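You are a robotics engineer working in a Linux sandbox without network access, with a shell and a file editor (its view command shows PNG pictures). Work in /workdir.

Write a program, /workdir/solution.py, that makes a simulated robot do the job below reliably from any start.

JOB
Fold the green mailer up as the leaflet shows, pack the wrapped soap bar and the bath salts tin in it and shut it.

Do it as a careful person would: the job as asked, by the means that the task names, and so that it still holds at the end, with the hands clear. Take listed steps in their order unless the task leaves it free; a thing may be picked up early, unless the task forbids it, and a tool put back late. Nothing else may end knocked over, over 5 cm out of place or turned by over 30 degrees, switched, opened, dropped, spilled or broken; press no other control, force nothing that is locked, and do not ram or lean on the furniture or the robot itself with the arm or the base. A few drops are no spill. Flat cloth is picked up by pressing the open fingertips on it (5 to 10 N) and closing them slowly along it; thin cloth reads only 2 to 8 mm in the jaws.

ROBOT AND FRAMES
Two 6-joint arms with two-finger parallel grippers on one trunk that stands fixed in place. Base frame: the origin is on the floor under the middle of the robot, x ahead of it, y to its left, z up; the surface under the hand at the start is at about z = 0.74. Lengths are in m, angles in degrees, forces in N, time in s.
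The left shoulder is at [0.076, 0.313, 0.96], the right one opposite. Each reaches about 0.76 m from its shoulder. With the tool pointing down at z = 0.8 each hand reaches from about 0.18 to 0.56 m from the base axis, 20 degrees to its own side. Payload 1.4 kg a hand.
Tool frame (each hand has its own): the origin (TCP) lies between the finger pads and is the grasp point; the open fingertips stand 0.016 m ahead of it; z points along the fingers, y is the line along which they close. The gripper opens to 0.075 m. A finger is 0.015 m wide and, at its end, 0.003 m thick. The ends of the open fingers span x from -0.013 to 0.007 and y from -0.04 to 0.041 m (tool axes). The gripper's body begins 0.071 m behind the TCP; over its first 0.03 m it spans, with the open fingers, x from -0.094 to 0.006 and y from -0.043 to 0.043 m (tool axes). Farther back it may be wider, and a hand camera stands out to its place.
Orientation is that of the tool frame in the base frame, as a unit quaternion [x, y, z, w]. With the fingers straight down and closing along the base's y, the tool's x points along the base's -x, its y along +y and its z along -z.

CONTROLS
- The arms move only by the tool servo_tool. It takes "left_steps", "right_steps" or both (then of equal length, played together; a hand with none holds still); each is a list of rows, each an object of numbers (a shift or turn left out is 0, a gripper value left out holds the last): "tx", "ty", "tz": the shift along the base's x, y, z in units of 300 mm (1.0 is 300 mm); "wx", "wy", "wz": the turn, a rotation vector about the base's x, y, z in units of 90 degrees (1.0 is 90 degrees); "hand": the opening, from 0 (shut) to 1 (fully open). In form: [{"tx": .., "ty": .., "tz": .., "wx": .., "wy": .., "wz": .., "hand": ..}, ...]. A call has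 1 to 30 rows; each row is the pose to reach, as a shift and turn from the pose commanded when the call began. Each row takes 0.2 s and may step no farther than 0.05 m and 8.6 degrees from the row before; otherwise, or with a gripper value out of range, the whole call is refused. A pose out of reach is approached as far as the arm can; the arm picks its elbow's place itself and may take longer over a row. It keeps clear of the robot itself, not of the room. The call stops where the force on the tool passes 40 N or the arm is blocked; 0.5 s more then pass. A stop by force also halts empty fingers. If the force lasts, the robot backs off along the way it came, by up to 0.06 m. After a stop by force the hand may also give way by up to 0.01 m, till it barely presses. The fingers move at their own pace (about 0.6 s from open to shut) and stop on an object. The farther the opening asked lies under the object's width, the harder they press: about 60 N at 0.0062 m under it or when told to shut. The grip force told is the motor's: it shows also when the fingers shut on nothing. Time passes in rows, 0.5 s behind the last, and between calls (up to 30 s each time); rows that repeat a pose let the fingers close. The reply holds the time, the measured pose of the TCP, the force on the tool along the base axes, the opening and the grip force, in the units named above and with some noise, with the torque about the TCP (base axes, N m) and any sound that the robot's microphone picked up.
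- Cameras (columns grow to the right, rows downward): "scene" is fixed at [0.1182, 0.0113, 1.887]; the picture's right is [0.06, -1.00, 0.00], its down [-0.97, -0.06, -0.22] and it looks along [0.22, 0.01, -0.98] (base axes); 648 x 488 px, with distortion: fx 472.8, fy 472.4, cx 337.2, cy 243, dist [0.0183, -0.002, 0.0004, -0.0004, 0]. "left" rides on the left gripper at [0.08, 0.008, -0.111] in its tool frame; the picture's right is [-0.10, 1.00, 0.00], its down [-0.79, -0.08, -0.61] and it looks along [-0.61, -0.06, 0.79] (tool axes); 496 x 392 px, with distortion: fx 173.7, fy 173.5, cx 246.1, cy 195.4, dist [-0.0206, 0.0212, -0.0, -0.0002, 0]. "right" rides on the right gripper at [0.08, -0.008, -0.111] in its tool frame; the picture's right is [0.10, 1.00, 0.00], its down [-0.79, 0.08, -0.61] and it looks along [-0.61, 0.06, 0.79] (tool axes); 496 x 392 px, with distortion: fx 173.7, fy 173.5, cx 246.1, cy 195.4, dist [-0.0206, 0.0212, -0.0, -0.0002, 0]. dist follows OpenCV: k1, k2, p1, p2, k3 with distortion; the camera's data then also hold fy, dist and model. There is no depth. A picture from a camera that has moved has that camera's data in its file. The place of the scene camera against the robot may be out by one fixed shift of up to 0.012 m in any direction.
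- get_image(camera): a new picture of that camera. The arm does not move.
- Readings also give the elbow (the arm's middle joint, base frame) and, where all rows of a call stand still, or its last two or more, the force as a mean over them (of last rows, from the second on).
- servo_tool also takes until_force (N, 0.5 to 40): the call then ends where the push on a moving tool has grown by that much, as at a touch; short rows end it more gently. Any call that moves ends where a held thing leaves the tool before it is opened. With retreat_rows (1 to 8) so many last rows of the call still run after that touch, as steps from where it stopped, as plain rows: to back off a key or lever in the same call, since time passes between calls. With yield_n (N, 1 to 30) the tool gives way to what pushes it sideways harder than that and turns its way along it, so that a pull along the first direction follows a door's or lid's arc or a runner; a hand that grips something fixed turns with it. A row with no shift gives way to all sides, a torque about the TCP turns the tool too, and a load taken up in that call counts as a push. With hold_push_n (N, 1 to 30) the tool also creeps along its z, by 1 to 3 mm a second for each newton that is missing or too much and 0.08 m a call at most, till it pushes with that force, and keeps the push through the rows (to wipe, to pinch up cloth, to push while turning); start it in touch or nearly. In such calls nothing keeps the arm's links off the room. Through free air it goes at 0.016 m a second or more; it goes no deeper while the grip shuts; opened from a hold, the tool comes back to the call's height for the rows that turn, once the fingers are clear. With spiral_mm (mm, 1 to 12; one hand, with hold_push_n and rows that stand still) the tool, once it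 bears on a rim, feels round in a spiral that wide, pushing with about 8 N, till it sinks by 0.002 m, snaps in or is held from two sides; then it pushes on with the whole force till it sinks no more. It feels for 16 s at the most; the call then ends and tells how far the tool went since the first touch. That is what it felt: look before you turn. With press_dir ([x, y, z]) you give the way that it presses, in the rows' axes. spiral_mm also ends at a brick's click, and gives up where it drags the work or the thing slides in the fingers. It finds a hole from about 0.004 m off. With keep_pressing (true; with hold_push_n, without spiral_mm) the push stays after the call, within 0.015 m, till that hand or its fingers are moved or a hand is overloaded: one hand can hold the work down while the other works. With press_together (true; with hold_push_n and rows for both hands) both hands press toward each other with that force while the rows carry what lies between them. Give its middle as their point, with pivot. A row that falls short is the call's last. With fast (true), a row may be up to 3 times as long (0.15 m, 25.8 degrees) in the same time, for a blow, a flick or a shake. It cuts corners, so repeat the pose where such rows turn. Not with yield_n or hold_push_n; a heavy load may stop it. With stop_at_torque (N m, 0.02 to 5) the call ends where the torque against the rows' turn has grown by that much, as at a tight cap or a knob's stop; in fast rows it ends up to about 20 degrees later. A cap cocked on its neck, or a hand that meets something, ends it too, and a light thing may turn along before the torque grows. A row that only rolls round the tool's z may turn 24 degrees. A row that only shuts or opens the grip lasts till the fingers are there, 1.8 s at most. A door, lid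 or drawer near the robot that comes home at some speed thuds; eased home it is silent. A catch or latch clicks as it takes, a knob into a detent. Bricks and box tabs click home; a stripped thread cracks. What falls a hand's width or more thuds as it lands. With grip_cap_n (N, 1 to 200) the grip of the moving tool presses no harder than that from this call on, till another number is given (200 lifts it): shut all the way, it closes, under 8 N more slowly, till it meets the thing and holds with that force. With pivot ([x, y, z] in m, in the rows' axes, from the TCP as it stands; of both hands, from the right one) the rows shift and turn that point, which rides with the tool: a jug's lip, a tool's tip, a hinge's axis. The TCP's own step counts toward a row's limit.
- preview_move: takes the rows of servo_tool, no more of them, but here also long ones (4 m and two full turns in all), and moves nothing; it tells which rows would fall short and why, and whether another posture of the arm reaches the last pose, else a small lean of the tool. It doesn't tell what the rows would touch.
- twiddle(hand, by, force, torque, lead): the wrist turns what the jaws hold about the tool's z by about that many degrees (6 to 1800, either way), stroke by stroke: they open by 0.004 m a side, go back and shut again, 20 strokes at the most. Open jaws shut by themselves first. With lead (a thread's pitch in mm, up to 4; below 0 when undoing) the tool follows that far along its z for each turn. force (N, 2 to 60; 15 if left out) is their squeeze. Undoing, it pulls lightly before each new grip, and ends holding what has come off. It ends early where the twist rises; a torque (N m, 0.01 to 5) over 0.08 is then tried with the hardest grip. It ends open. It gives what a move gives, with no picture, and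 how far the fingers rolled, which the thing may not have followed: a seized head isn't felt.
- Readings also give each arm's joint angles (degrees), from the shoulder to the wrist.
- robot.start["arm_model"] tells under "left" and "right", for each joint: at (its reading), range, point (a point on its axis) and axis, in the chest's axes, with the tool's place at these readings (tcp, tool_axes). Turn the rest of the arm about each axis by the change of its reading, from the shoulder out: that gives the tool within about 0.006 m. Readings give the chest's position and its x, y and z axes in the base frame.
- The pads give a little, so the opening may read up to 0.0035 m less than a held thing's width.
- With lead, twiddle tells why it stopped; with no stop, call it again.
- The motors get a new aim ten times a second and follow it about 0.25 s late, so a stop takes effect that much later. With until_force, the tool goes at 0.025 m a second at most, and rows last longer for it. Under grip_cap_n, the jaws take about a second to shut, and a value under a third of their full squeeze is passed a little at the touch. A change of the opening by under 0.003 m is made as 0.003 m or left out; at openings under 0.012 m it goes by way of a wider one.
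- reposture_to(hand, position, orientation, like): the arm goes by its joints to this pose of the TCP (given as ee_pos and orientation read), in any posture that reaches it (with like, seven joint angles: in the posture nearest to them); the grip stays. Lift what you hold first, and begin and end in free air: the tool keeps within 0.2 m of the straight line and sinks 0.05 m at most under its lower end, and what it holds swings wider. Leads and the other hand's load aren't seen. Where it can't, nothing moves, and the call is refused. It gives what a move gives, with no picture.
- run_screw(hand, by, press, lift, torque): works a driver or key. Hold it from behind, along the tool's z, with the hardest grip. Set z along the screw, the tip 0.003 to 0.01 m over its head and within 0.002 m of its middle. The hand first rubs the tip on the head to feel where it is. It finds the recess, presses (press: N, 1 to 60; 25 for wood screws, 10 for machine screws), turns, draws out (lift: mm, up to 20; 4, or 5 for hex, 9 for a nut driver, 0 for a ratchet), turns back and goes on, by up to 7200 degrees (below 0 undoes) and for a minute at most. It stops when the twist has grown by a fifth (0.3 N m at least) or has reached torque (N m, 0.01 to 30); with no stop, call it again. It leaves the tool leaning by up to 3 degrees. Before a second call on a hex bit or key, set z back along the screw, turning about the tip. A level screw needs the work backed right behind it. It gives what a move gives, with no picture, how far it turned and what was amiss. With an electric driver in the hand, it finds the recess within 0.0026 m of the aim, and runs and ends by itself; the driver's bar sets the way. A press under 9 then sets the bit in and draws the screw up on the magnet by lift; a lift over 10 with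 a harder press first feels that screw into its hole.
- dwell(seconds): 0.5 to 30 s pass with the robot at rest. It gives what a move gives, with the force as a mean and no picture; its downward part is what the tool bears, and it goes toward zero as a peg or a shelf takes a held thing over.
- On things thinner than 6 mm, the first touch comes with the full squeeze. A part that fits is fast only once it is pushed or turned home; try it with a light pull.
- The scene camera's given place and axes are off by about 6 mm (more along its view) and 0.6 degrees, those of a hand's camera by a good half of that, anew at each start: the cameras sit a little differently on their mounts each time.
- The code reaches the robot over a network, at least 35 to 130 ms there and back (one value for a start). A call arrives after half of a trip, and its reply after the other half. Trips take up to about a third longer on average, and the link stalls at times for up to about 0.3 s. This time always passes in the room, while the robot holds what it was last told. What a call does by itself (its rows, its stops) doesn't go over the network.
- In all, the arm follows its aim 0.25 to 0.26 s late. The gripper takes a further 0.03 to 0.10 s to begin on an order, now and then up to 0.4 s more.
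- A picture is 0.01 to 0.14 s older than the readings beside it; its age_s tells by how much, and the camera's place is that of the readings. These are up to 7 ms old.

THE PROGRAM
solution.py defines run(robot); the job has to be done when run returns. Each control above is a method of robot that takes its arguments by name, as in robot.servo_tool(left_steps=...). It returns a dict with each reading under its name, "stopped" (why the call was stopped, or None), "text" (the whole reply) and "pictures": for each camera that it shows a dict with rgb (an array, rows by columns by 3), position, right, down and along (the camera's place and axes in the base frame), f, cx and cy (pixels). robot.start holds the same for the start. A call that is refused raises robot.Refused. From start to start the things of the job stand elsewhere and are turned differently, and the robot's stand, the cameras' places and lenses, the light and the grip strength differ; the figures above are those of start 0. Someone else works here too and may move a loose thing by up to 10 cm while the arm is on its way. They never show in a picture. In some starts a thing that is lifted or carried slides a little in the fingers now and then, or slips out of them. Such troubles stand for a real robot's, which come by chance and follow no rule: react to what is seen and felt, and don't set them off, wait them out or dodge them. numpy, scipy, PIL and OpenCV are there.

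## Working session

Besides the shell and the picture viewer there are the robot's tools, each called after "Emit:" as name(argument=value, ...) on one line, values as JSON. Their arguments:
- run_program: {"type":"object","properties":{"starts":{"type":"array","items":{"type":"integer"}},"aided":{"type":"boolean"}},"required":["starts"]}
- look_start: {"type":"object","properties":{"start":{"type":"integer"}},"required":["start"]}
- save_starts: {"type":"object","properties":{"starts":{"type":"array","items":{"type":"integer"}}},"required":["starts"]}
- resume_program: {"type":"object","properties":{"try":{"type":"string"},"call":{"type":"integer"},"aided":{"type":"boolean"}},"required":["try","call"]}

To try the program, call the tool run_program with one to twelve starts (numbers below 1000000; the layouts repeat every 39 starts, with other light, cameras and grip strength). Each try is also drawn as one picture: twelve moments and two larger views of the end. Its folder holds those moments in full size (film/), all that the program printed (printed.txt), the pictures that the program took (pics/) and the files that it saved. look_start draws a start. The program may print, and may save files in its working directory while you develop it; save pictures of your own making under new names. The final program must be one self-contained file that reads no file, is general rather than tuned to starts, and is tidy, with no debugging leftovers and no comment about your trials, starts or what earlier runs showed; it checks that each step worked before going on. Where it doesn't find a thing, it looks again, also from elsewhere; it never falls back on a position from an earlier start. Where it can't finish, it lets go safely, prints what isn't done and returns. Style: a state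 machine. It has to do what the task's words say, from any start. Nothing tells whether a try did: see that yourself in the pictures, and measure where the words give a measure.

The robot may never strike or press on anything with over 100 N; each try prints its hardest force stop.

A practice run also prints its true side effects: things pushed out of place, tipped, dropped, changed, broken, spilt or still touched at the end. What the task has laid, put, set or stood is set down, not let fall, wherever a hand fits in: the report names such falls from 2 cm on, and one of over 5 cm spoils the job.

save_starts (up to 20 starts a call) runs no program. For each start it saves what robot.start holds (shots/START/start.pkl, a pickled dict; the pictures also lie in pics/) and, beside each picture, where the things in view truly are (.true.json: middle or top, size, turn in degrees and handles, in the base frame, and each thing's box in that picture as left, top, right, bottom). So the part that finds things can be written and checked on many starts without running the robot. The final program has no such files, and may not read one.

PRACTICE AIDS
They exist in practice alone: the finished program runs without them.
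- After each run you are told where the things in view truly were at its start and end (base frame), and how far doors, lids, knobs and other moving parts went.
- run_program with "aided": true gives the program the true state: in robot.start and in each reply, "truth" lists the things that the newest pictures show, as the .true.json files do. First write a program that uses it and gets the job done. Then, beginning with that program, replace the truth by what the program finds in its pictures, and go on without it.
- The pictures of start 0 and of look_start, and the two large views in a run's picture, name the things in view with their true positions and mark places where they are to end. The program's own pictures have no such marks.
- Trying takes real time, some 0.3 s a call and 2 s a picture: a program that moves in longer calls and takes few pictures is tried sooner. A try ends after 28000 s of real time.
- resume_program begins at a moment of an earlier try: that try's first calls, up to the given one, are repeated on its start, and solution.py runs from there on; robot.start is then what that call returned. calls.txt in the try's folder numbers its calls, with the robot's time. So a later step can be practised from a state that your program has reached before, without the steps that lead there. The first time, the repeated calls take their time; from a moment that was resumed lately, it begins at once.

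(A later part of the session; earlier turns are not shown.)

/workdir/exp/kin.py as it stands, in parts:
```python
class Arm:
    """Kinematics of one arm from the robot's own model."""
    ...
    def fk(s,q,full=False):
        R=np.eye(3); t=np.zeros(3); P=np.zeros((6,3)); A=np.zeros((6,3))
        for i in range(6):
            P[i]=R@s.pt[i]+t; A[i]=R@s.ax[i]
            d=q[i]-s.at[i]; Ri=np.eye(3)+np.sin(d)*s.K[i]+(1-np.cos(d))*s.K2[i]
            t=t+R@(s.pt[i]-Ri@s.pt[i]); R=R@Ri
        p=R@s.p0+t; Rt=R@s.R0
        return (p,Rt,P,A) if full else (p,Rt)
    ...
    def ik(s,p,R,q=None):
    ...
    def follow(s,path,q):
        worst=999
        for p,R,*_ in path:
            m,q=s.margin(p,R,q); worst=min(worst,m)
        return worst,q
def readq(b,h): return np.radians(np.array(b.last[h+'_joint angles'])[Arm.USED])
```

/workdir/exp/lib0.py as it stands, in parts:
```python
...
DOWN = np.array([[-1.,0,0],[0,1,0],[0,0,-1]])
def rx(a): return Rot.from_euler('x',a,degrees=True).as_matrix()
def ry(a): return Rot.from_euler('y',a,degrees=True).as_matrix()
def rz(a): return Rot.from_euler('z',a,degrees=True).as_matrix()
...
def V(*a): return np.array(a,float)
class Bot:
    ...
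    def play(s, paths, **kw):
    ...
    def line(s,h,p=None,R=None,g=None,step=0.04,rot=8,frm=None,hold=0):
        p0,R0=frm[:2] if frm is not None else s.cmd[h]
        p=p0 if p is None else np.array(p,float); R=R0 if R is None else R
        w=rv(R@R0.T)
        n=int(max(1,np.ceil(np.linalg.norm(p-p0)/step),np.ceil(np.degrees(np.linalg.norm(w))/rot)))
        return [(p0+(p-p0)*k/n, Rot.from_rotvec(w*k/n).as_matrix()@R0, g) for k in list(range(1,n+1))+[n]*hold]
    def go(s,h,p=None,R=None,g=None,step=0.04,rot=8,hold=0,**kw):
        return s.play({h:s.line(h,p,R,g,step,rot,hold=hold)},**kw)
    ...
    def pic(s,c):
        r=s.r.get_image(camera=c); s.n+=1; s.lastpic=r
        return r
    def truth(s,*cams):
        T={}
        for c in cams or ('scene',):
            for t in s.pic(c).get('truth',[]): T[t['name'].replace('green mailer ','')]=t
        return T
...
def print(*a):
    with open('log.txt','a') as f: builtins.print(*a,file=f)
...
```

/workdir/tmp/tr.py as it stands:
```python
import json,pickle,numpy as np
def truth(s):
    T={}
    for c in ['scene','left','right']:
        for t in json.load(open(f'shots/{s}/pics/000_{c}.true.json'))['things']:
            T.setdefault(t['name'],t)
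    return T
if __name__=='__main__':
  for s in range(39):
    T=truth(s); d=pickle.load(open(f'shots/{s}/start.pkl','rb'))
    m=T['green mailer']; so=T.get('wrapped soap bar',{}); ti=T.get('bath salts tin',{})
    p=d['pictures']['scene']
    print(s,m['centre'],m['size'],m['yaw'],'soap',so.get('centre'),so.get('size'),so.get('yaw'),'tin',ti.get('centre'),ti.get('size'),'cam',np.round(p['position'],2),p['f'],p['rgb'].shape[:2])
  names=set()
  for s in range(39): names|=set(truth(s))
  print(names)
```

Emit:
run_program(starts=[8], aided=true)

```text
start 8: the program ran to its end; ended at 35 s after 50 calls; force stops 0; side effects: pillow box is still touched; picture: runs/005_start8/film.png
truly, at the start (base frame, m): green mailer middle [0.437, -0.01, 0.741], turned -93.0 degrees; wrapped soap bar middle [0.572, 0.149, 0.749], turned -123.0 degrees; green mailer inside top [0.441, -0.011, 0.742], turned -93.0 degrees; bath salts tin middle [0.582, -0.338, 0.749], turned 94.0 degrees; green mailer left inner wall middle [0.447, 0.178, 0.741], turned to 0.0 degrees (shut 90.0, open 0.0); green mailer left wall top middle [0.445, 0.145, 0.741], turned to 0.0 degrees (shut 90.0, open 0.0); green mailer right inner wall middle [0.428, -0.198, 0.741], turned to 0.0 degrees (shut 90.0, open 0.0); green mailer left front ear middle [0.358, 0.107, 0.741], turned to -0.0 degrees (shut 90.0, open 0.0); green mailer left outer wall middle [0.443, 0.111, 0.741], turned to -0.0 degrees (shut 90.0, open 0.0); green mailer right wall top middle [0.43, -0.165, 0.741], turned to 0.0 degrees (shut 90.0, open 0.0)
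truly, at the end (base frame, m): green mailer middle [0.436, -0.012, 0.741], turned -92.0 degrees; wrapped soap bar middle [0.572, 0.149, 0.749], turned -123.0 degrees; green mailer inside top [0.44, -0.012, 0.742], turned -92.0 degrees; bath salts tin middle [0.582, -0.338, 0.749], turned 94.0 degrees; green mailer left inner wall middle [0.441, 0.176, 0.742], turned to 0.7 degrees (shut 90.0, open 0.0); green mailer left wall top middle [0.44, 0.143, 0.741], turned to 0.9 degrees (shut 90.0, open 0.0); green mailer right outer wall middle [0.432, -0.134, 0.741], turned to 0.0 degrees (shut 90.0, open 0.0); green mailer back wall middle [0.523, -0.014, 0.741], turned to -0.0 degrees (shut 90.0, open 0.0); green mailer front wall middle [0.349, -0.009, 0.741], turned to 0.0 degrees (shut 90.0, open 0.0); green mailer left outer wall middle [0.439, 0.11, 0.741], turned to 0.3 degrees (shut 90.0, open 0.0); green mailer right back ear middle [0.518, -0.127, 0.741], turned to 0.0 degrees (shut 90.0, open 0.0); green mailer right wall top middle [0.432, -0.167, 0.741], turned to -0.0 degrees (shut 90.0, open 0.0); green mailer right front ear middle [0.347, -0.122, 0.741], turned to 0.0 degrees (shut 90.0, open 0.0); green mailer left back ear middle [0.525, 0.099, 0.741], turned to 0.0 degrees (shut 90.0, open 0.0); green mailer left front ear middle [0.354, 0.104, 0.741], turned to 0.0 degrees (shut 90.0, open 0.0); green mailer right inner wall middle [0.431, -0.2, 0.741], turned to -0.0 degrees (shut 90.0, open 0.0)
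truly, parts that move: green mailer left inner wall turns from 90 (shut) to 0 (open) degrees: 0 at the start, 0 to 0.7 on the way, 0.7 at the end; green mailer left wall top turns from 90 (shut) to 0 (open) degrees: 0 at the start, 0 to 0.9 on the way, 0.9 at the end; green mailer right inner wall turns from 90 (shut) to 0 (open) degrees: 0 at the start, 0 to 0 on the way, -0 at the end; green mailer left front ear turns from 90 (shut) to 0 (open) degrees: -0 at the start, -0 to -0 on the way, 0 at the end; green mailer left outer wall turns from 90 (shut) to 0 (open) degrees: -0 at the start, -0 to 1.7 on the way, 0.3 at the end; green mailer right wall top turns from 90 (shut) to 0 (open) degrees: 0 at the start, 0 to 0 on the way, -0 at the end; green mailer right outer wall turns from 90 (shut) to 0 (open) degrees: -0 at the start, -0 to -0 on the way, 0 at the end; green mailer back wall turns from 90 (shut) to 0 (open) degrees: -0 at the start, -0 to -0 on the way, -0 at the end
```

```bash
cd /workdir; cut -c1-150 $(ls -d runs/* | tail -1)/log.txt | sed 's/ w 0.*//'
```

```text
30 left n 3 pos [0.4527 0.2286 0.7786] err mm [ 3.1 -1.1  7.6] rot [-0.3 -0.9 -0.4] F [-0.2, 0.3, 1.6]
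30 right n 3 pos [ 0.4367 -0.0461  0.7815] err mm [ 1.8  3.8 10.5] rot [ 1.1 -0.8  0.7] F [-0.1, -0.2, 0.9]
26 left n 4 pos [0.4547 0.2285 0.7778] err mm [ 5.1 -1.2 10.8] rot [-0.3 -1.4 -0.6] F [-0.2, -0.3, 3.7]
26 right n 4 pos [ 0.4383 -0.045   0.7795] err mm [ 3.4  4.9 12.5] rot [ 1.4 -1.2  0.7] F [0.5, 0.8, 2.1]
22 left n 5 pos [0.455  0.2283 0.7733] err mm [ 5.4 -1.4 10.3] rot [-0.3 -1.4 -0.4] F [-0.5, 1.0, 1.1]
22 right n 5 pos [ 0.438  -0.0455  0.7753] err mm [ 3.1  4.4 12.3] rot [ 1.2 -1.   0.7] F [-1.1, 0.1, 1.1]
18 left n 6 pos [0.4552 0.2282 0.7692] err mm [ 5.6 -1.5 10.2] rot [-0.3 -1.4 -0.4] F [0.6, -0.4, 2.3]
18 right n 6 pos [ 0.4376 -0.0457  0.7711] err mm [ 2.7  4.2 12.1] rot [ 1.2 -1.   0.7] F [-1.1, -1.4, 1.4]
14 left n 7 pos [0.4552 0.2284 0.7655] err mm [ 5.6 -1.3 10.5] rot [-0.3 -1.3 -0.4] F [0.5, 0.7, 2.0]
14 right n 7 pos [ 0.4391 -0.0447  0.7687] err mm [ 4.2  5.2 13.7] rot [ 1.4 -1.3  0.7] F [0.6, 0.0, 2.0]
10 left n 8 pos [0.456  0.2282 0.7614] err mm [ 6.4 -1.5 10.4] rot [-0.4 -1.4 -0.4] F [0.0, 0.6, 0.8]
10 right n 8 pos [ 0.439  -0.0446  0.7636] err mm [ 4.1  5.3 12.6] rot [ 1.4 -1.2  0.7] F [-0.6, 0.3, 2.2]
6 left n 9 pos [0.455  0.2284 0.7572] err mm [ 5.4 -1.3 10.2] rot [-0.3 -1.3 -0.4] F [0.0, 0.3, 1.9]
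6 right n 9 pos [ 0.439  -0.0447  0.7598] err mm [ 4.1  5.2 12.8] rot [ 1.2 -1.1  0.7] F [1.2, 0.1, 2.7]
2 left n 10 pos [0.4553 0.2285 0.7552] err mm [ 5.7 -1.2 12.2] rot [-0.3 -1.4 -0.4] F [-0.9, -0.6, 4.0]
2 right n 10 pos [ 0.4394 -0.0443  0.7587] err mm [ 4.5  5.6 15.7] rot [ 1.4 -1.2  0.7] F [-0.3, -0.4, 3.4]
-2 left n 11 pos [0.4553 0.2284 0.755 ] err mm [ 5.7 -1.3 16. ] rot [-0.3 -1.4 -0.4] F [-1.5, 0.5, 6.1]
-2 right n 11 pos [ 0.4394 -0.0443  0.7583] err mm [ 4.5  5.6 19.3] rot [ 1.4 -1.2  0.7] F [-2.9, -0.7, 5.9]
-6 left n 12 pos [0.4553 0.2284 0.7548] err mm [ 5.7 -1.3 19.8] rot [-0.3 -1.4 -0.4] F [-1.7, 1.1, 8.0]
-6 right n 12 pos [ 0.4395 -0.044   0.7581] err mm [ 4.6  5.9 23.1] rot [ 1.4 -1.2  0.7] F [-3.1, -1.9, 7.6]
M [0.437, -0.01, 0.741] yaw -93.0 tilt 0 BW=-0 FW=0 LBE=0 LFE=-0 LIW=0 LOW=-0 LWT=0 RBE=0 RFE=0 RIW=0 ROW=0 RWT=0
 left n 16 pos [0.4552 0.2281 0.7554] err mm [ 5.6 -1.6  8.4] rot [-0.3 -1.4 -0.6] F [1.6, -0.8, 4.4]
-235 left n 17 pos [0.4552 0.2267 0.7555] err mm [5.9 2.  8.5] rot [-0.3 -1.4 -0.3] F [-1.1, 1.4, 3.8]
-230 left n 18 pos [0.4549 0.2263 0.7554] err mm [5.9 6.6 8.4] rot [ 0.3 -1.4 -0.2] F [-2.2, 2.2, 3.3]
-225 left n 19 pos [0.4548 0.2252 0.7555] err mm [ 6.  10.5  8.5] rot [ 1.2 -1.5 -0.1] F [-3.5, 2.7, 2.7]
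-220 left n 20 pos [0.454  0.2211 0.7555] err mm [ 5.5 11.4  8.5] rot [ 1.7 -1.6 -0.2] F [-4.8, 3.4, 3.4]
-215 left n 21 pos [0.453  0.2154 0.7556] err mm [ 4.7 10.7  8.6] rot [ 1.7 -1.6 -0.2] F [-5.0, 2.7, 3.2]
-210 left n 22 pos [0.4522 0.2105 0.7555] err mm [ 4.2 10.8  8.5] rot [ 1.6 -1.5 -0.1] F [-4.4, 4.4, 3.9]
-205 left n 23 pos [0.452  0.2066 0.7556] err mm [ 4.3 11.9  8.6] rot [ 1.6 -1.5 -0.2] F [-4.4, 4.2, 2.8]
M [0.437, -0.01, 0.741] yaw -93.0 tilt 0 BW=0 FW=0 LBE=0 LFE=-0 LIW=0 LOW=-0 LWT=0 RBE=0 RFE=0 RIW=-0 ROW=0 RWT=-0
12 left n 27 pos [0.4514 0.206  0.7558] err mm [ 3.7 11.3  2.8] rot [ 1.6 -1.4 -0.1] F [-4.6, 3.2, 1.0]
M [0.437, -0.01, 0.741] yaw -93.0 tilt 0 BW=0 FW=0 LBE=0 LFE=0 LIW=0 LOW=0 LWT=-0 RBE=0 RFE=0 RIW=-0 ROW=0 RWT=-0
20 left n 30 pos [0.4508 0.2061 0.7581] err mm [ 3.1 11.4 -2.9] rot [ 1.7 -1.  -0.1] F [-2.2, 3.5, -0.7]
M [0.437, -0.011, 0.741] yaw -93.0 tilt 0 BW=0 FW=0 LBE=0 LFE=0 LIW=0 LOW=1 LWT=0 RBE=0 RFE=0 RIW=-0 ROW=0 RWT=-0
28 left n 33 pos [0.4482 0.2057 0.76  ] err mm [ 0.5 11.  -9. ] rot [ 1.8 -0.3 -0.2] F [-0.7, 2.5, -2.2]
M [0.437, -0.011, 0.741] yaw -92.0 tilt 0 BW=0 FW=0 LBE=0 LFE=0 LIW=0 LOW=1 LWT=0 RBE=0 RFE=0 RIW=-0 ROW=0 RWT=-0
36 left n 36 pos [0.4452 0.2049 0.7627] err mm [ -2.5  10.2 -14.3] rot [ 1.8  0.5 -0.1] F [1.6, 1.3, -2.1]
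M [0.436, -0.012, 0.741] yaw -92.0 tilt 0 BW=-0 FW=0 LBE=0 LFE=0 LIW=1 LOW=2 LWT=1 RBE=0 RFE=0 RIW=-0 ROW=0 RWT=-0
44 left n 39 pos [0.4407 0.2003 0.7718] err mm [ -7.    5.6 -13.2] rot [ 1.   1.5 -0.2] F [0.0, 0.1, -2.5]
M [0.436, -0.012, 0.741] yaw -92.0 tilt 0 BW=-0 FW=0 LBE=0 LFE=0 LIW=1 LOW=0 LWT=1 RBE=0 RFE=0 RIW=-0 ROW=0 RWT=-0
52 left n 42 pos [0.4413 0.2002 0.7798] err mm [ -6.4   5.5 -13.2] rot [ 1.   1.5 -0.2] F [0.6, 0.2, -2.1]
M [0.436, -0.012, 0.741] yaw -92.0 tilt 0 BW=-0 FW=0 LBE=0 LFE=0 LIW=1 LOW=0 LWT=1 RBE=0 RFE=0 RIW=-0 ROW=0 RWT=-0
60 left n 45 pos [0.4413 0.1998 0.7881] err mm [ -6.4   5.1 -12.9] rot [ 1.   1.6 -0.2] F [0.1, 0.3, -3.3]
M [0.436, -0.012, 0.741] yaw -92.0 tilt 0 BW=-0 FW=0 LBE=0 LFE=0 LIW=1 LOW=0 LWT=1 RBE=0 RFE=0 RIW=-0 ROW=0 RWT=-0
68 left n 48 pos [0.4418 0.1999 0.796 ] err mm [ -5.9   5.2 -13. ] rot [ 1.   1.5 -0.2] F [-0.1, 0.2, -2.2]
M [0.436, -0.012, 0.741] yaw -92.0 tilt 0 BW=-0 FW=0 LBE=0 LFE=0 LIW=1 LOW=0 LWT=1 RBE=0 RFE=0 RIW=-0 ROW=0 RWT=-0
```

```bash
cd /workdir; cat > exp/e4.py <<'E'
def run(robot):
    b=Bot(robot); log=[]; pics=[]
    A={h:Arm(robot.start['arm_model'][h],np.array(robot.start['chest position'])) for h in ('left','right')}
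    T=b.truth('scene'); m=T['green mailer']; c=V(*m['centre'])
    rng=np.random.default_rng(1)
    def rec():
        log.append(({h:b.cmd[h] for h in A},{k:v for k,v in b.last.items() if k not in('text','truth','pictures')}))
    home={'left':V(0.33,0.33,0.92),'right':V(0.33,-0.33,0.92)}
    b.play({h:b.line(h,home[h]-V(0,0,-0.03),DOWN,g=0) for h in A}); rec()
    # small joint-space steps
    q={h:A[h].ik(home[h]+V(-0.02,0,-0.05),DOWN)[0] for h in A}
    for k in range(60):
        amp=[0.3,1,3][k%3]
        P={}
        d=np.radians(rng.normal(size=6)*amp*V(1,1,1,1.5,1.5,1.5))
        for h in A:
            q[h]=q[h]+d if k%12<6 else q[h]+d+0.2*(A[h].ik(home[h],DOWN)[0]-q[h])
            p,R=A[h].fk(q[h]); P[h]=b.line(h,p,R,step=0.01,rot=3,hold=1)
        b.play(P); rec()
    b.play({h:b.line(h,home[h]+V(0,0,0.05),DOWN) for h in A}); rec()
    for h,sg in (('left',1),('right',-1)):
        n=0
        while n<22:
            p=c+V(rng.uniform(-0.12,0.05),rng.uniform(-0.05,0.12)*sg,rng.uniform(0.06,0.16))
            R=rz(sg*rng.uniform(-100,10))@ry(rng.uniform(-25,15))@rx(rng.uniform(-25,25))@DOWN
            if A[h].follow(b.line(h,p,R),readq(b,h))[0]<8: continue
            b.go(h,p,R,hold=1); rec(); n+=1
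            r=b.pic(h); pics.append((h,r['pictures'][h],log[-1]))
        b.go(h,home[h]+V(0,0,0.05),DOWN); rec()
    pics.append(('scene',b.pic('scene')['pictures']['scene'],None))
    pickle.dump((robot.start,log,pics,T),open('log.pkl','wb'))
E
cat exp/lib0.py exp/kin.py exp/e4.py > solution.py
```

```text
(no output)
```

Emit:
run_program(starts=[8,20], aided=true)

```text
start 8: the program ran to its end; ended at 179 s after 154 calls; force stops 0; side effects: none; picture: runs/006_start8/film.png
truly, at the start (base frame, m): green mailer middle [0.437, -0.01, 0.741], turned -93.0 degrees; wrapped soap bar middle [0.572, 0.149, 0.749], turned -123.0 degrees; green mailer inside top [0.441, -0.011, 0.742], turned -93.0 degrees; bath salts tin middle [0.582, -0.338, 0.749], turned 94.0 degrees; green mailer left inner wall middle [0.447, 0.178, 0.741], turned to 0.0 degrees (shut 90.0, open 0.0); green mailer left wall top middle [0.445, 0.145, 0.741], turned to 0.0 degrees (shut 90.0, open 0.0); green mailer right inner wall middle [0.428, -0.198, 0.741], turned to 0.0 degrees (shut 90.0, open 0.0); green mailer left front ear middle [0.358, 0.107, 0.741], turned to -0.0 degrees (shut 90.0, open 0.0); green mailer left outer wall middle [0.443, 0.111, 0.741], turned to -0.0 degrees (shut 90.0, open 0.0); green mailer right wall top middle [0.43, -0.165, 0.741], turned to 0.0 degrees (shut 90.0, open 0.0)
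truly, at the end (base frame, m): green mailer middle [0.437, -0.01, 0.741], turned -93.0 degrees; wrapped soap bar middle [0.572, 0.149, 0.749], turned -123.0 degrees; green mailer inside top [0.441, -0.011, 0.742], turned -93.0 degrees; bath salts tin middle [0.582, -0.338, 0.749], turned 94.0 degrees; green mailer right inner wall middle [0.428, -0.198, 0.741], turned to 0.0 degrees (shut 90.0, open 0.0); green mailer right wall top middle [0.43, -0.165, 0.741], turned to 0.0 degrees (shut 90.0, open 0.0); green mailer left inner wall middle [0.447, 0.178, 0.741], turned to 0.0 degrees (shut 90.0, open 0.0); green mailer right front ear middle [0.346, -0.119, 0.741], turned to -0.0 degrees (shut 90.0, open 0.0); green mailer right outer wall middle [0.431, -0.132, 0.741], turned to -0.0 degrees (shut 90.0, open 0.0); green mailer left wall top middle [0.445, 0.145, 0.741], turned to 0.0 degrees (shut 90.0, open 0.0); green mailer left front ear middle [0.358, 0.107, 0.741], turned to -0.0 degrees (shut 90.0, open 0.0); green mailer left outer wall middle [0.443, 0.111, 0.741], turned to -0.0 degrees (shut 90.0, open 0.0); green mailer right back ear middle [0.517, -0.128, 0.741], turned to 0.0 degrees (shut 90.0, open 0.0); green mailer left back ear middle [0.528, 0.098, 0.741], turned to 0.0 degrees (shut 90.0, open 0.0); green mailer front wall middle [0.351, -0.006, 0.741], turned to 0.0 degrees (shut 90.0, open 0.0); green mailer right lid wing middle [0.606, -0.125, 0.741], turned to 0.0 degrees (shut 90.0, open 0.0)
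truly, parts that move: green mailer left inner wall turns from 90 (shut) to 0 (open) degrees: 0 at the start, 0 to 0 on the way, 0 at the end; green mailer left wall top turns from 90 (shut) to 0 (open) degrees: 0 at the start, 0 to 0 on the way, 0 at the end; green mailer right inner wall turns from 90 (shut) to 0 (open) degrees: 0 at the start, 0 to 0 on the way, 0 at the end; green mailer left front ear turns from 90 (shut) to 0 (open) degrees: -0 at the start, -0 to -0 on the way, -0 at the end; green mailer left outer wall turns from 90 (shut) to 0 (open) degrees: -0 at the start, -0 to -0 on the way, -0 at the end; green mailer right wall top turns from 90 (shut) to 0 (open) degrees: 0 at the start, 0 to 0 on the way, 0 at the end; green mailer right front ear turns from 90 (shut) to 0 (open) degrees: -0 at the start, -0 to -0 on the way, -0 at the end; green mailer right outer wall turns from 90 (shut) to 0 (open) degrees: -0 at the start, -0 to -0 on the way, -0 at the end

start 20: the program ran to its end; ended at 185 s after 154 calls; force stops 0; side effects: none; picture: runs/006_start20/film.png
truly, at the start (base frame, m): green mailer middle [0.387, 0.005, 0.741], turned -104.0 degrees; wrapped soap bar middle [0.604, 0.157, 0.749], turned 38.0 degrees; green mailer inside top [0.39, 0.004, 0.742], turned -104.0 degrees; bath salts tin middle [0.572, -0.371, 0.749], turned 123.0 degrees; green mailer left inner wall middle [0.431, 0.188, 0.741], turned to 0.0 degrees (shut 90.0, open 0.0); green mailer left wall top middle [0.424, 0.156, 0.741], turned to 0.0 degrees (shut 90.0, open 0.0); green mailer right inner wall middle [0.342, -0.178, 0.741], turned to 0.0 degrees (shut 90.0, open 0.0); green mailer left front ear middle [0.331,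 0.135, 0.741], turned to -0.0 degrees (shut 90.0, open 0.0); green mailer left outer wall middle [0.416, 0.123, 0.741], turned to -0.0 degrees (shut 90.0, open 0.0); green mailer right wall top middle [0.35, -0.146, 0.741], turned to 0.0 degrees (shut 90.0, open 0.0)
truly, at the end (base frame, m): green mailer middle [0.387, 0.005, 0.741], turned -104.0 degrees; wrapped soap bar middle [0.604, 0.157, 0.749], turned 38.0 degrees; green mailer inside top [0.39, 0.004, 0.742], turned -104.0 degrees; bath salts tin middle [0.572, -0.371, 0.749], turned 123.0 degrees; green mailer right inner wall middle [0.342, -0.178, 0.741], turned to 0.0 degrees (shut 90.0, open 0.0); green mailer left inner wall middle [0.431, 0.188, 0.741], turned to 0.0 degrees (shut 90.0, open 0.0); green mailer right wall top middle [0.35, -0.146, 0.741], turned to 0.0 degrees (shut 90.0, open 0.0); green mailer left front ear middle [0.331, 0.135, 0.741], turned to -0.0 degrees (shut 90.0, open 0.0); green mailer left wall top middle [0.424, 0.156, 0.741], turned to 0.0 degrees (shut 90.0, open 0.0); green mailer right outer wall middle [0.358, -0.114, 0.741], turned to -0.0 degrees (shut 90.0, open 0.0); green mailer left outer wall middle [0.416, 0.123, 0.741], turned to -0.0 degrees (shut 90.0, open 0.0); green mailer right back ear middle [0.443, -0.125, 0.741], turned to 0.0 degrees (shut 90.0, open 0.0); green mailer right front ear middle [0.277, -0.085, 0.741], turned to -0.0 degrees (shut 90.0, open 0.0); green mailer right lid wing middle [0.53, -0.139, 0.741], turned to 0.0 degrees (shut 90.0, open 0.0); green mailer left back ear middle [0.497, 0.094, 0.741], turned to 0.0 degrees (shut 90.0, open 0.0); green mailer front wall middle [0.302, 0.026, 0.741], turned to 0.0 degrees (shut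 90.0, open 0.0)
truly, parts that move: green mailer left inner wall turns from 90 (shut) to 0 (open) degrees: 0 at the start, 0 to 0 on the way, 0 at the end; green mailer left wall top turns from 90 (shut) to 0 (open) degrees: 0 at the start, 0 to 0 on the way, 0 at the end; green mailer right inner wall turns from 90 (shut) to 0 (open) degrees: 0 at the start, 0 to 0 on the way, 0 at the end; green mailer left front ear turns from 90 (shut) to 0 (open) degrees: -0 at the start, -0 to -0 on the way, -0 at the end; green mailer left outer wall turns from 90 (shut) to 0 (open) degrees: -0 at the start, -0 to -0 on the way, -0 at the end; green mailer right wall top turns from 90 (shut) to 0 (open) degrees: 0 at the start, 0 to 0 on the way, 0 at the end; green mailer right outer wall turns from 90 (shut) to 0 (open) degrees: -0 at the start, -0 to -0 on the way, -0 at the end; green mailer right back ear turns from 90 (shut) to 0 (open) degrees: 0 at the start, 0 to 0 on the way, 0 at the end
```

```bash
cd /workdir; python3 -c "import matplotlib; print(matplotlib.__version__)"; cat > tmp/fr.py <<'E'
exec(open('exp/lib0.py').read().split('import builtins')[0]); exec(open('exp/kin.py').read())
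import sys
img=np.full((4*200,6*260,3),255,np.uint8); row=0
for run in ('006_start8','006_start20'):
    st,log,pics,T=pickle.load(open(f'runs/{run}/log.pkl','rb'))
    for h in ('left','right'):
        A=Arm(st['arm_model'][h],np.array(st['chest position']))
        QM=[];QC=[];D=[]
        for cmd,r in log:
            qm=np.radians(np.array(r[h+'_joint angles'])[Arm.USED])
            q2=A.ik(V(*r[h+'_ee_pos']),Rot.from_quat(r[h+'_orientation']).as_matrix(),qm)[0]
            QM.append(q2); D.append(q2-qm); QC.append(A.ik(*cmd[h],qm)[0])
        QM=np.degrees(QM);QC=np.degrees(QC); E=QM-QC; dq=np.diff(QM,axis=0); E=E[1:]
        print(run,h,'ik-read',np.degrees(np.mean(D,0)).round(2),np.degrees(np.std(D,0)).round(2))
        for j in range(6):
            for nm,sel in (('small',np.arange(len(E))<60),('big',np.arange(len(E))>=60)):
                up=sel&(dq[:,j]>0.4); dn=sel&(dq[:,j]<-0.4)
                print('  j',j,nm,'up %.2f±%.2f dn %.2f±%.2f'%(E[up,j].mean(),E[up,j].std(),E[dn,j].mean(),E[dn,j].std()),end=' | ')
            print()
            x0,y0=j*260+130,row*200+100
            cv2.line(img,(x0-125,y0),(x0+125,y0),(200,200,200)); cv2.line(img,(x0,y0-95),(x0,y0+95),(200,200,200))
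            for k in range(len(E)):
                cv2.circle(img,(int(x0+35*np.arcsinh(dq[k,j])*0.8),int(y0-E[k,j]*35)),2,(255,0,0) if k<60 else (0,0,255),-1)
        row+=1
cv2.imwrite('tmp/m.png',img)
E
python3 tmp/fr.py
```

```text
006_start8 left ik-read [-0.03 -0.04  0.02  0.01 -0.   -0.03] [0.04 0.05 0.06 0.06 0.06 0.06]
  j 0 small up -0.26±0.10 dn 0.32±0.08 |   j 0 big up -0.08±0.18 dn 0.16±0.13 | 
  j 1 small up -0.81±0.14 dn 0.98±0.09 |   j 1 big up -0.94±0.82 dn 0.94±0.94 | 
  j 2 small up -0.75±0.15 dn 0.80±0.13 |   j 2 big up -0.52±0.52 dn 0.77±0.30 | 
  j 3 small up -0.46±0.15 dn 0.73±0.21 |   j 3 big up -0.63±0.55 dn 0.76±0.56 | 
  j 4 small up -0.70±0.17 dn 0.59±0.15 |   j 4 big up -0.59±0.36 dn 0.88±0.22 | 
  j 5 small up -0.61±0.16 dn 0.74±0.18 |   j 5 big up -0.76±0.52 dn 1.03±0.23 | 
006_start8 right ik-read [ 0.02 -0.04  0.03  0.01 -0.    0.02] [0.04 0.06 0.07 0.07 0.05 0.06]
  j 0 small up -0.36±0.11 dn 0.42±0.09 |   j 0 big up -0.19±0.17 dn 0.25±0.07 | 
  j 1 small up -0.74±0.19 dn 1.00±0.13 |   j 1 big up -1.24±0.27 dn 1.24±0.33 | 
  j 2 small up -0.77±0.17 dn 0.91±0.20 |   j 2 big up -0.51±0.66 dn 0.84±0.62 | 
  j 3 small up -0.47±0.16 dn 0.69±0.16 |   j 3 big up -0.81±0.54 dn 0.70±0.51 | 
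  j 4 small up -0.68±0.15 dn 0.61±0.11 |   j 4 big up -0.66±0.50 dn 0.67±0.49 | 
  j 5 small up -0.57±0.14 dn 0.61±0.20 |   j 5 big up -0.94±0.25 dn 0.83±0.15 | 
006_start20 left ik-read [ 0.01  0.   -0.03  0.03  0.    0.  ] [0.04 0.06 0.06 0.06 0.06 0.05]
  j 0 small up -0.25±0.10 dn 0.28±0.08 |   j 0 big up -0.09±0.22 dn 0.12±0.19 | 
  j 1 small up -0.81±0.14 dn 1.14±0.10 |   j 1 big up -0.98±0.19 dn 0.98±0.92 | 
  j 2 small up -0.70±0.14 dn 0.84±0.18 |   j 2 big up -0.64±0.40 dn 0.50±0.42 | 
  j 3 small up -0.42±0.13 dn 0.75±0.16 |   j 3 big up -0.52±0.51 dn 0.82±0.46 | 
  j 4 small up -0.86±0.09 dn 0.59±0.15 |   j 4 big up -0.79±0.28 dn 0.95±0.22 | 
  j 5 small up -0.44±0.13 dn 0.58±0.15 |   j 5 big up -0.75±0.23 dn 0.91±0.22 | 
006_start20 right ik-read [-0.01 -0.02 -0.01  0.02  0.01 -0.01] [0.04 0.05 0.07 0.07 0.06 0.06]
  j 0 small up -0.44±0.09 dn 0.45±0.12 |   j 0 big up -0.07±0.24 dn 0.22±0.16 | 
  j 1 small up -0.85±0.17 dn 1.07±0.13 |   j 1 big up -1.05±0.32 dn 1.31±0.35 | 
  j 2 small up -0.80±0.20 dn 0.88±0.27 |   j 2 big up -0.54±0.77 dn 0.76±0.36 | 
  j 3 small up -0.42±0.17 dn 0.72±0.17 |   j 3 big up -0.53±0.50 dn 0.69±0.55 | 
  j 4 small up -0.58±0.15 dn 0.55±0.15 |   j 4 big up -0.83±0.22 dn 0.75±0.33 | 
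  j 5 small up -0.50±0.14 dn 0.66±0.14 |   j 5 big up -0.74±0.20 dn 0.91±0.31 | Traceback (most recent call last):
  File "<string>", line 1, in <module>
    import matplotlib; print(matplotlib.__version__)
    ^^^^^^^^^^^^^^^^^
ModuleNotFoundError: No module named 'matplotlib'
```

View /workdir/tmp/m.png

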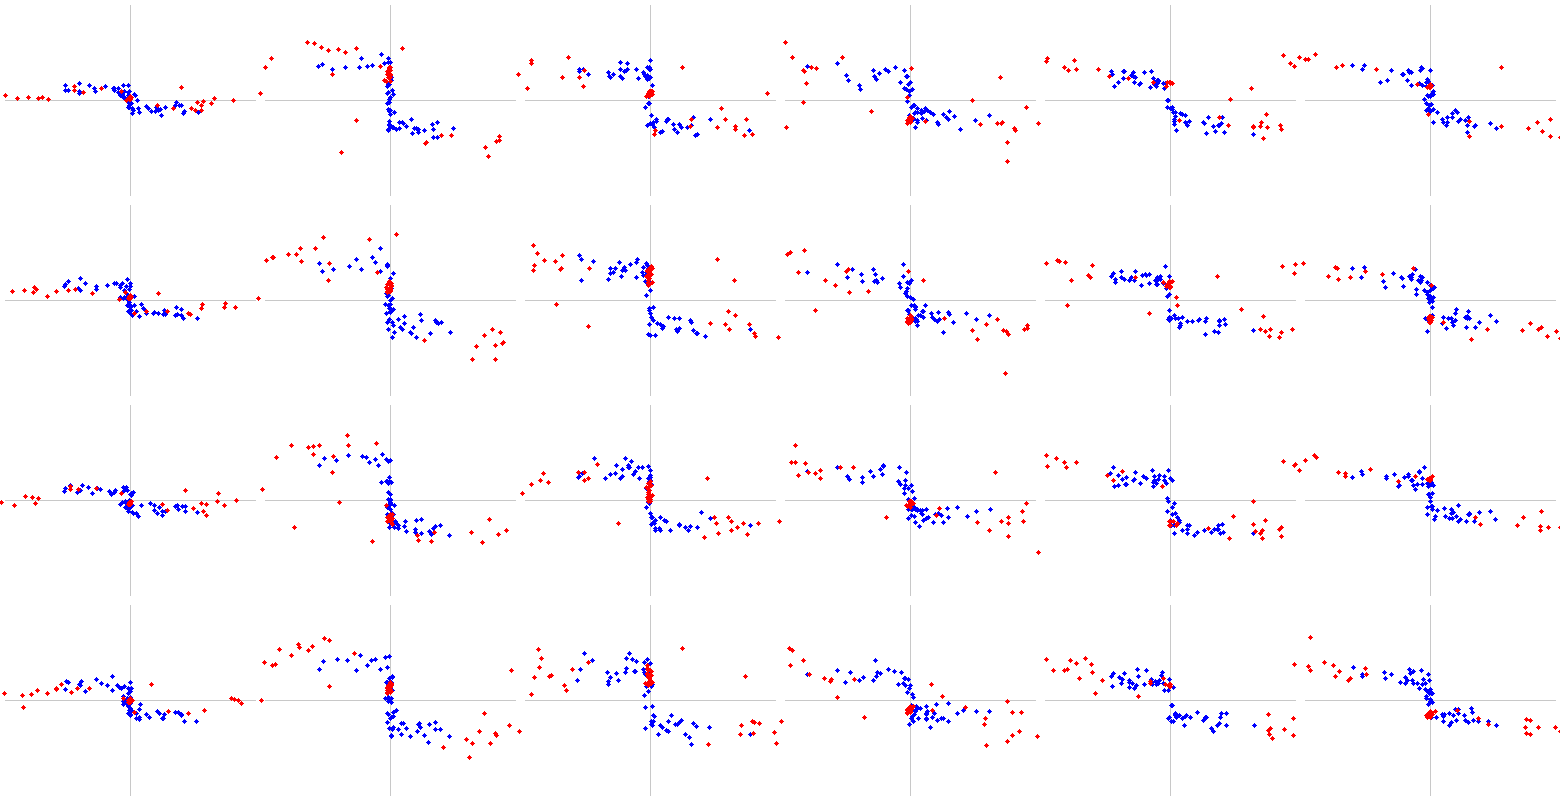

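```bash
cd /workdir; cat > exp/cam.py <<'E'
class Cam:
    """A picture with its camera's place and lens."""
    def __init__(s,pic):
        s.rgb=pic['rgb']; s.t=np.array(pic['position'],float)
        s.R=Rot.from_matrix(np.column_stack([pic['right'],pic['down'],pic['along']])).as_matrix()
        s.f=np.array([pic['f'],pic.get('fy',pic['f'])]); s.c=np.array([pic['cx'],pic['cy']]); s.k=np.array(pic.get('dist',np.zeros(5)),float)
        s.h,s.w=s.rgb.shape[:2]
    def lens(s,P):
        z=np.maximum(P[...,2],1e-3); x=np.clip(P[...,0]/z,-2.2,2.2); y=np.clip(P[...,1]/z,-2.2,2.2); r2=x*x+y*y; k=s.k
        g=1+k[0]*r2+k[1]*r2*r2+k[4]*r2**3
        return np.stack([x*g+2*k[2]*x*y+k[3]*(r2+2*x*x),y*g+k[2]*(r2+2*y*y)+2*k[3]*x*y],-1)*s.f+s.c
    def project(s,P): return s.lens((P-s.t)@s.R)
    def rays(s,uv):
        K=np.array([[s.f[0],0,s.c[0]],[0,s.f[1],s.c[1]],[0,0,1]])
        n=cv2.undistortPointsIter(np.asarray(uv,float).reshape(-1,1,2),K,s.k,None,None,(3,30,1e-8)).reshape(-1,2)
        return np.column_stack([n,np.ones(len(n))])@s.R.T
    def onplane(s,uv,z):
        d=s.rays(uv); return s.t+d*((z-s.t[2])/d[:,2])[:,None]
    def sample(s,img,P):
        uv=s.project(P).astype(np.float32)
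        return cv2.remap(img,uv[...,0],uv[...,1],cv2.INTER_LINEAR)
E
cat > tmp/ortho.py <<'E'
exec(open('exp/lib0.py').read().split('import builtins')[0]); exec(open('exp/cam.py').read())
import sys; sys.path.insert(0,'tmp')
from tr import truth
S=2.5
X,Y=np.meshgrid(np.arange(-240,240,1/S),np.arange(300,-135,-1/S))
def ortho(s):
    st=pickle.load(open(f'shots/{s}/start.pkl','rb')); m=truth(s)['green mailer']
    c=Cam(st['pictures']['scene']); P=np.stack([X,Y,0*X+0.5],-1)/1000@rz(m['yaw']).T+m['centre']
    return c.sample(c.rgb,P).astype(np.float32)
def gr(o): return cv2.GaussianBlur(((o[...,1]-(o[...,0]+o[...,2])/2)/(o.sum(-1)+1)).astype(np.float32),(0,0),2)
ref=ortho(14); acc=ref.copy(); n=1
for s in (2,3,8,10,20,25,26,21,18,31,33,27):
    o=ortho(s); W=np.eye(2,3,dtype=np.float32)
    try:
        a=np.clip(gr(ref),0.05,0.13); b_=np.clip(gr(o),0.05,0.13)
        _,W=cv2.findTransformECC(cv2.GaussianBlur(a,(0,0),10),cv2.GaussianBlur(b_,(0,0),10),W,cv2.MOTION_EUCLIDEAN,(3,50,1e-5))
        cc,W=cv2.findTransformECC(a,b_,W,cv2.MOTION_AFFINE,(3,50,1e-5))
    except Exception as e: print(s,'fail'); continue
    print(s,cc,W.ravel())
    acc+=cv2.warpAffine(o,W,o.shape[1::-1],flags=cv2.INTER_LINEAR|cv2.WARP_INVERSE_MAP,borderMode=cv2.BORDER_REPLICATE); n+=1
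im=np.clip((acc/n-30)*2,0,255).astype(np.uint8)[...,::-1].copy()
for x in range(-200,240,50): cv2.line(im,(int((x+240)*S),0),(int((x+240)*S),12),(0,0,255)); cv2.putText(im,str(x),(int((x+240)*S),24),0,0.4,(0,0,255))
for y in range(-100,300,50): cv2.line(im,(0,int((300-y)*S)),(12,int((300-y)*S)),(0,0,255)); cv2.putText(im,str(y),(14,int((300-y)*S)),0,0.4,(0,0,255))
cv2.imwrite('tmp/m.png',im)
E
python3 tmp/ortho.py
```

```text
2 0.994506235573292 [  1.0207  -0.0087 -16.811    0.0069   1.0154 -20.7619]
3 0.9935512560667012 [  1.0089  -0.0012 -13.574   -0.0022   1.0057  10.2508]
8 0.9938154517454156 [  1.0081  -0.0105 -15.5692   0.0132   1.0058  -4.3313]
10 0.9916844595815759 [  1.0141  -0.0098  -3.526    0.01     1.0131 -23.5678]
20 0.9919809352646899 [  1.0015  -0.0012 -69.5364   0.0036   0.9988  29.1201]
25 0.9954972310350197 [  1.0122  -0.0039 -42.1519   0.0041   1.0112 -33.5189]
26 0.9860412836372644 [  1.0077  -0.0059 -35.3997   0.0017   1.0047  19.6972]
21 0.9940375767282306 [  1.0132  -0.0061 -63.1798   0.0043   1.0044  15.808 ]
18 0.9897247525034034 [  1.0204  -0.0011 -38.6321   0.0027   1.0186  -0.7343]
31 0.9929149070841852 [  1.012   -0.011  -60.8784   0.0126   1.0051   6.8968]
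33 0.9878971898903303 [  1.018   -0.0056 -40.0722   0.0124   1.0179 -17.1187]
27 0.9659121230906514 [  1.0181  -0.0044 -40.9924   0.0144   1.0213 -26.7434]
```

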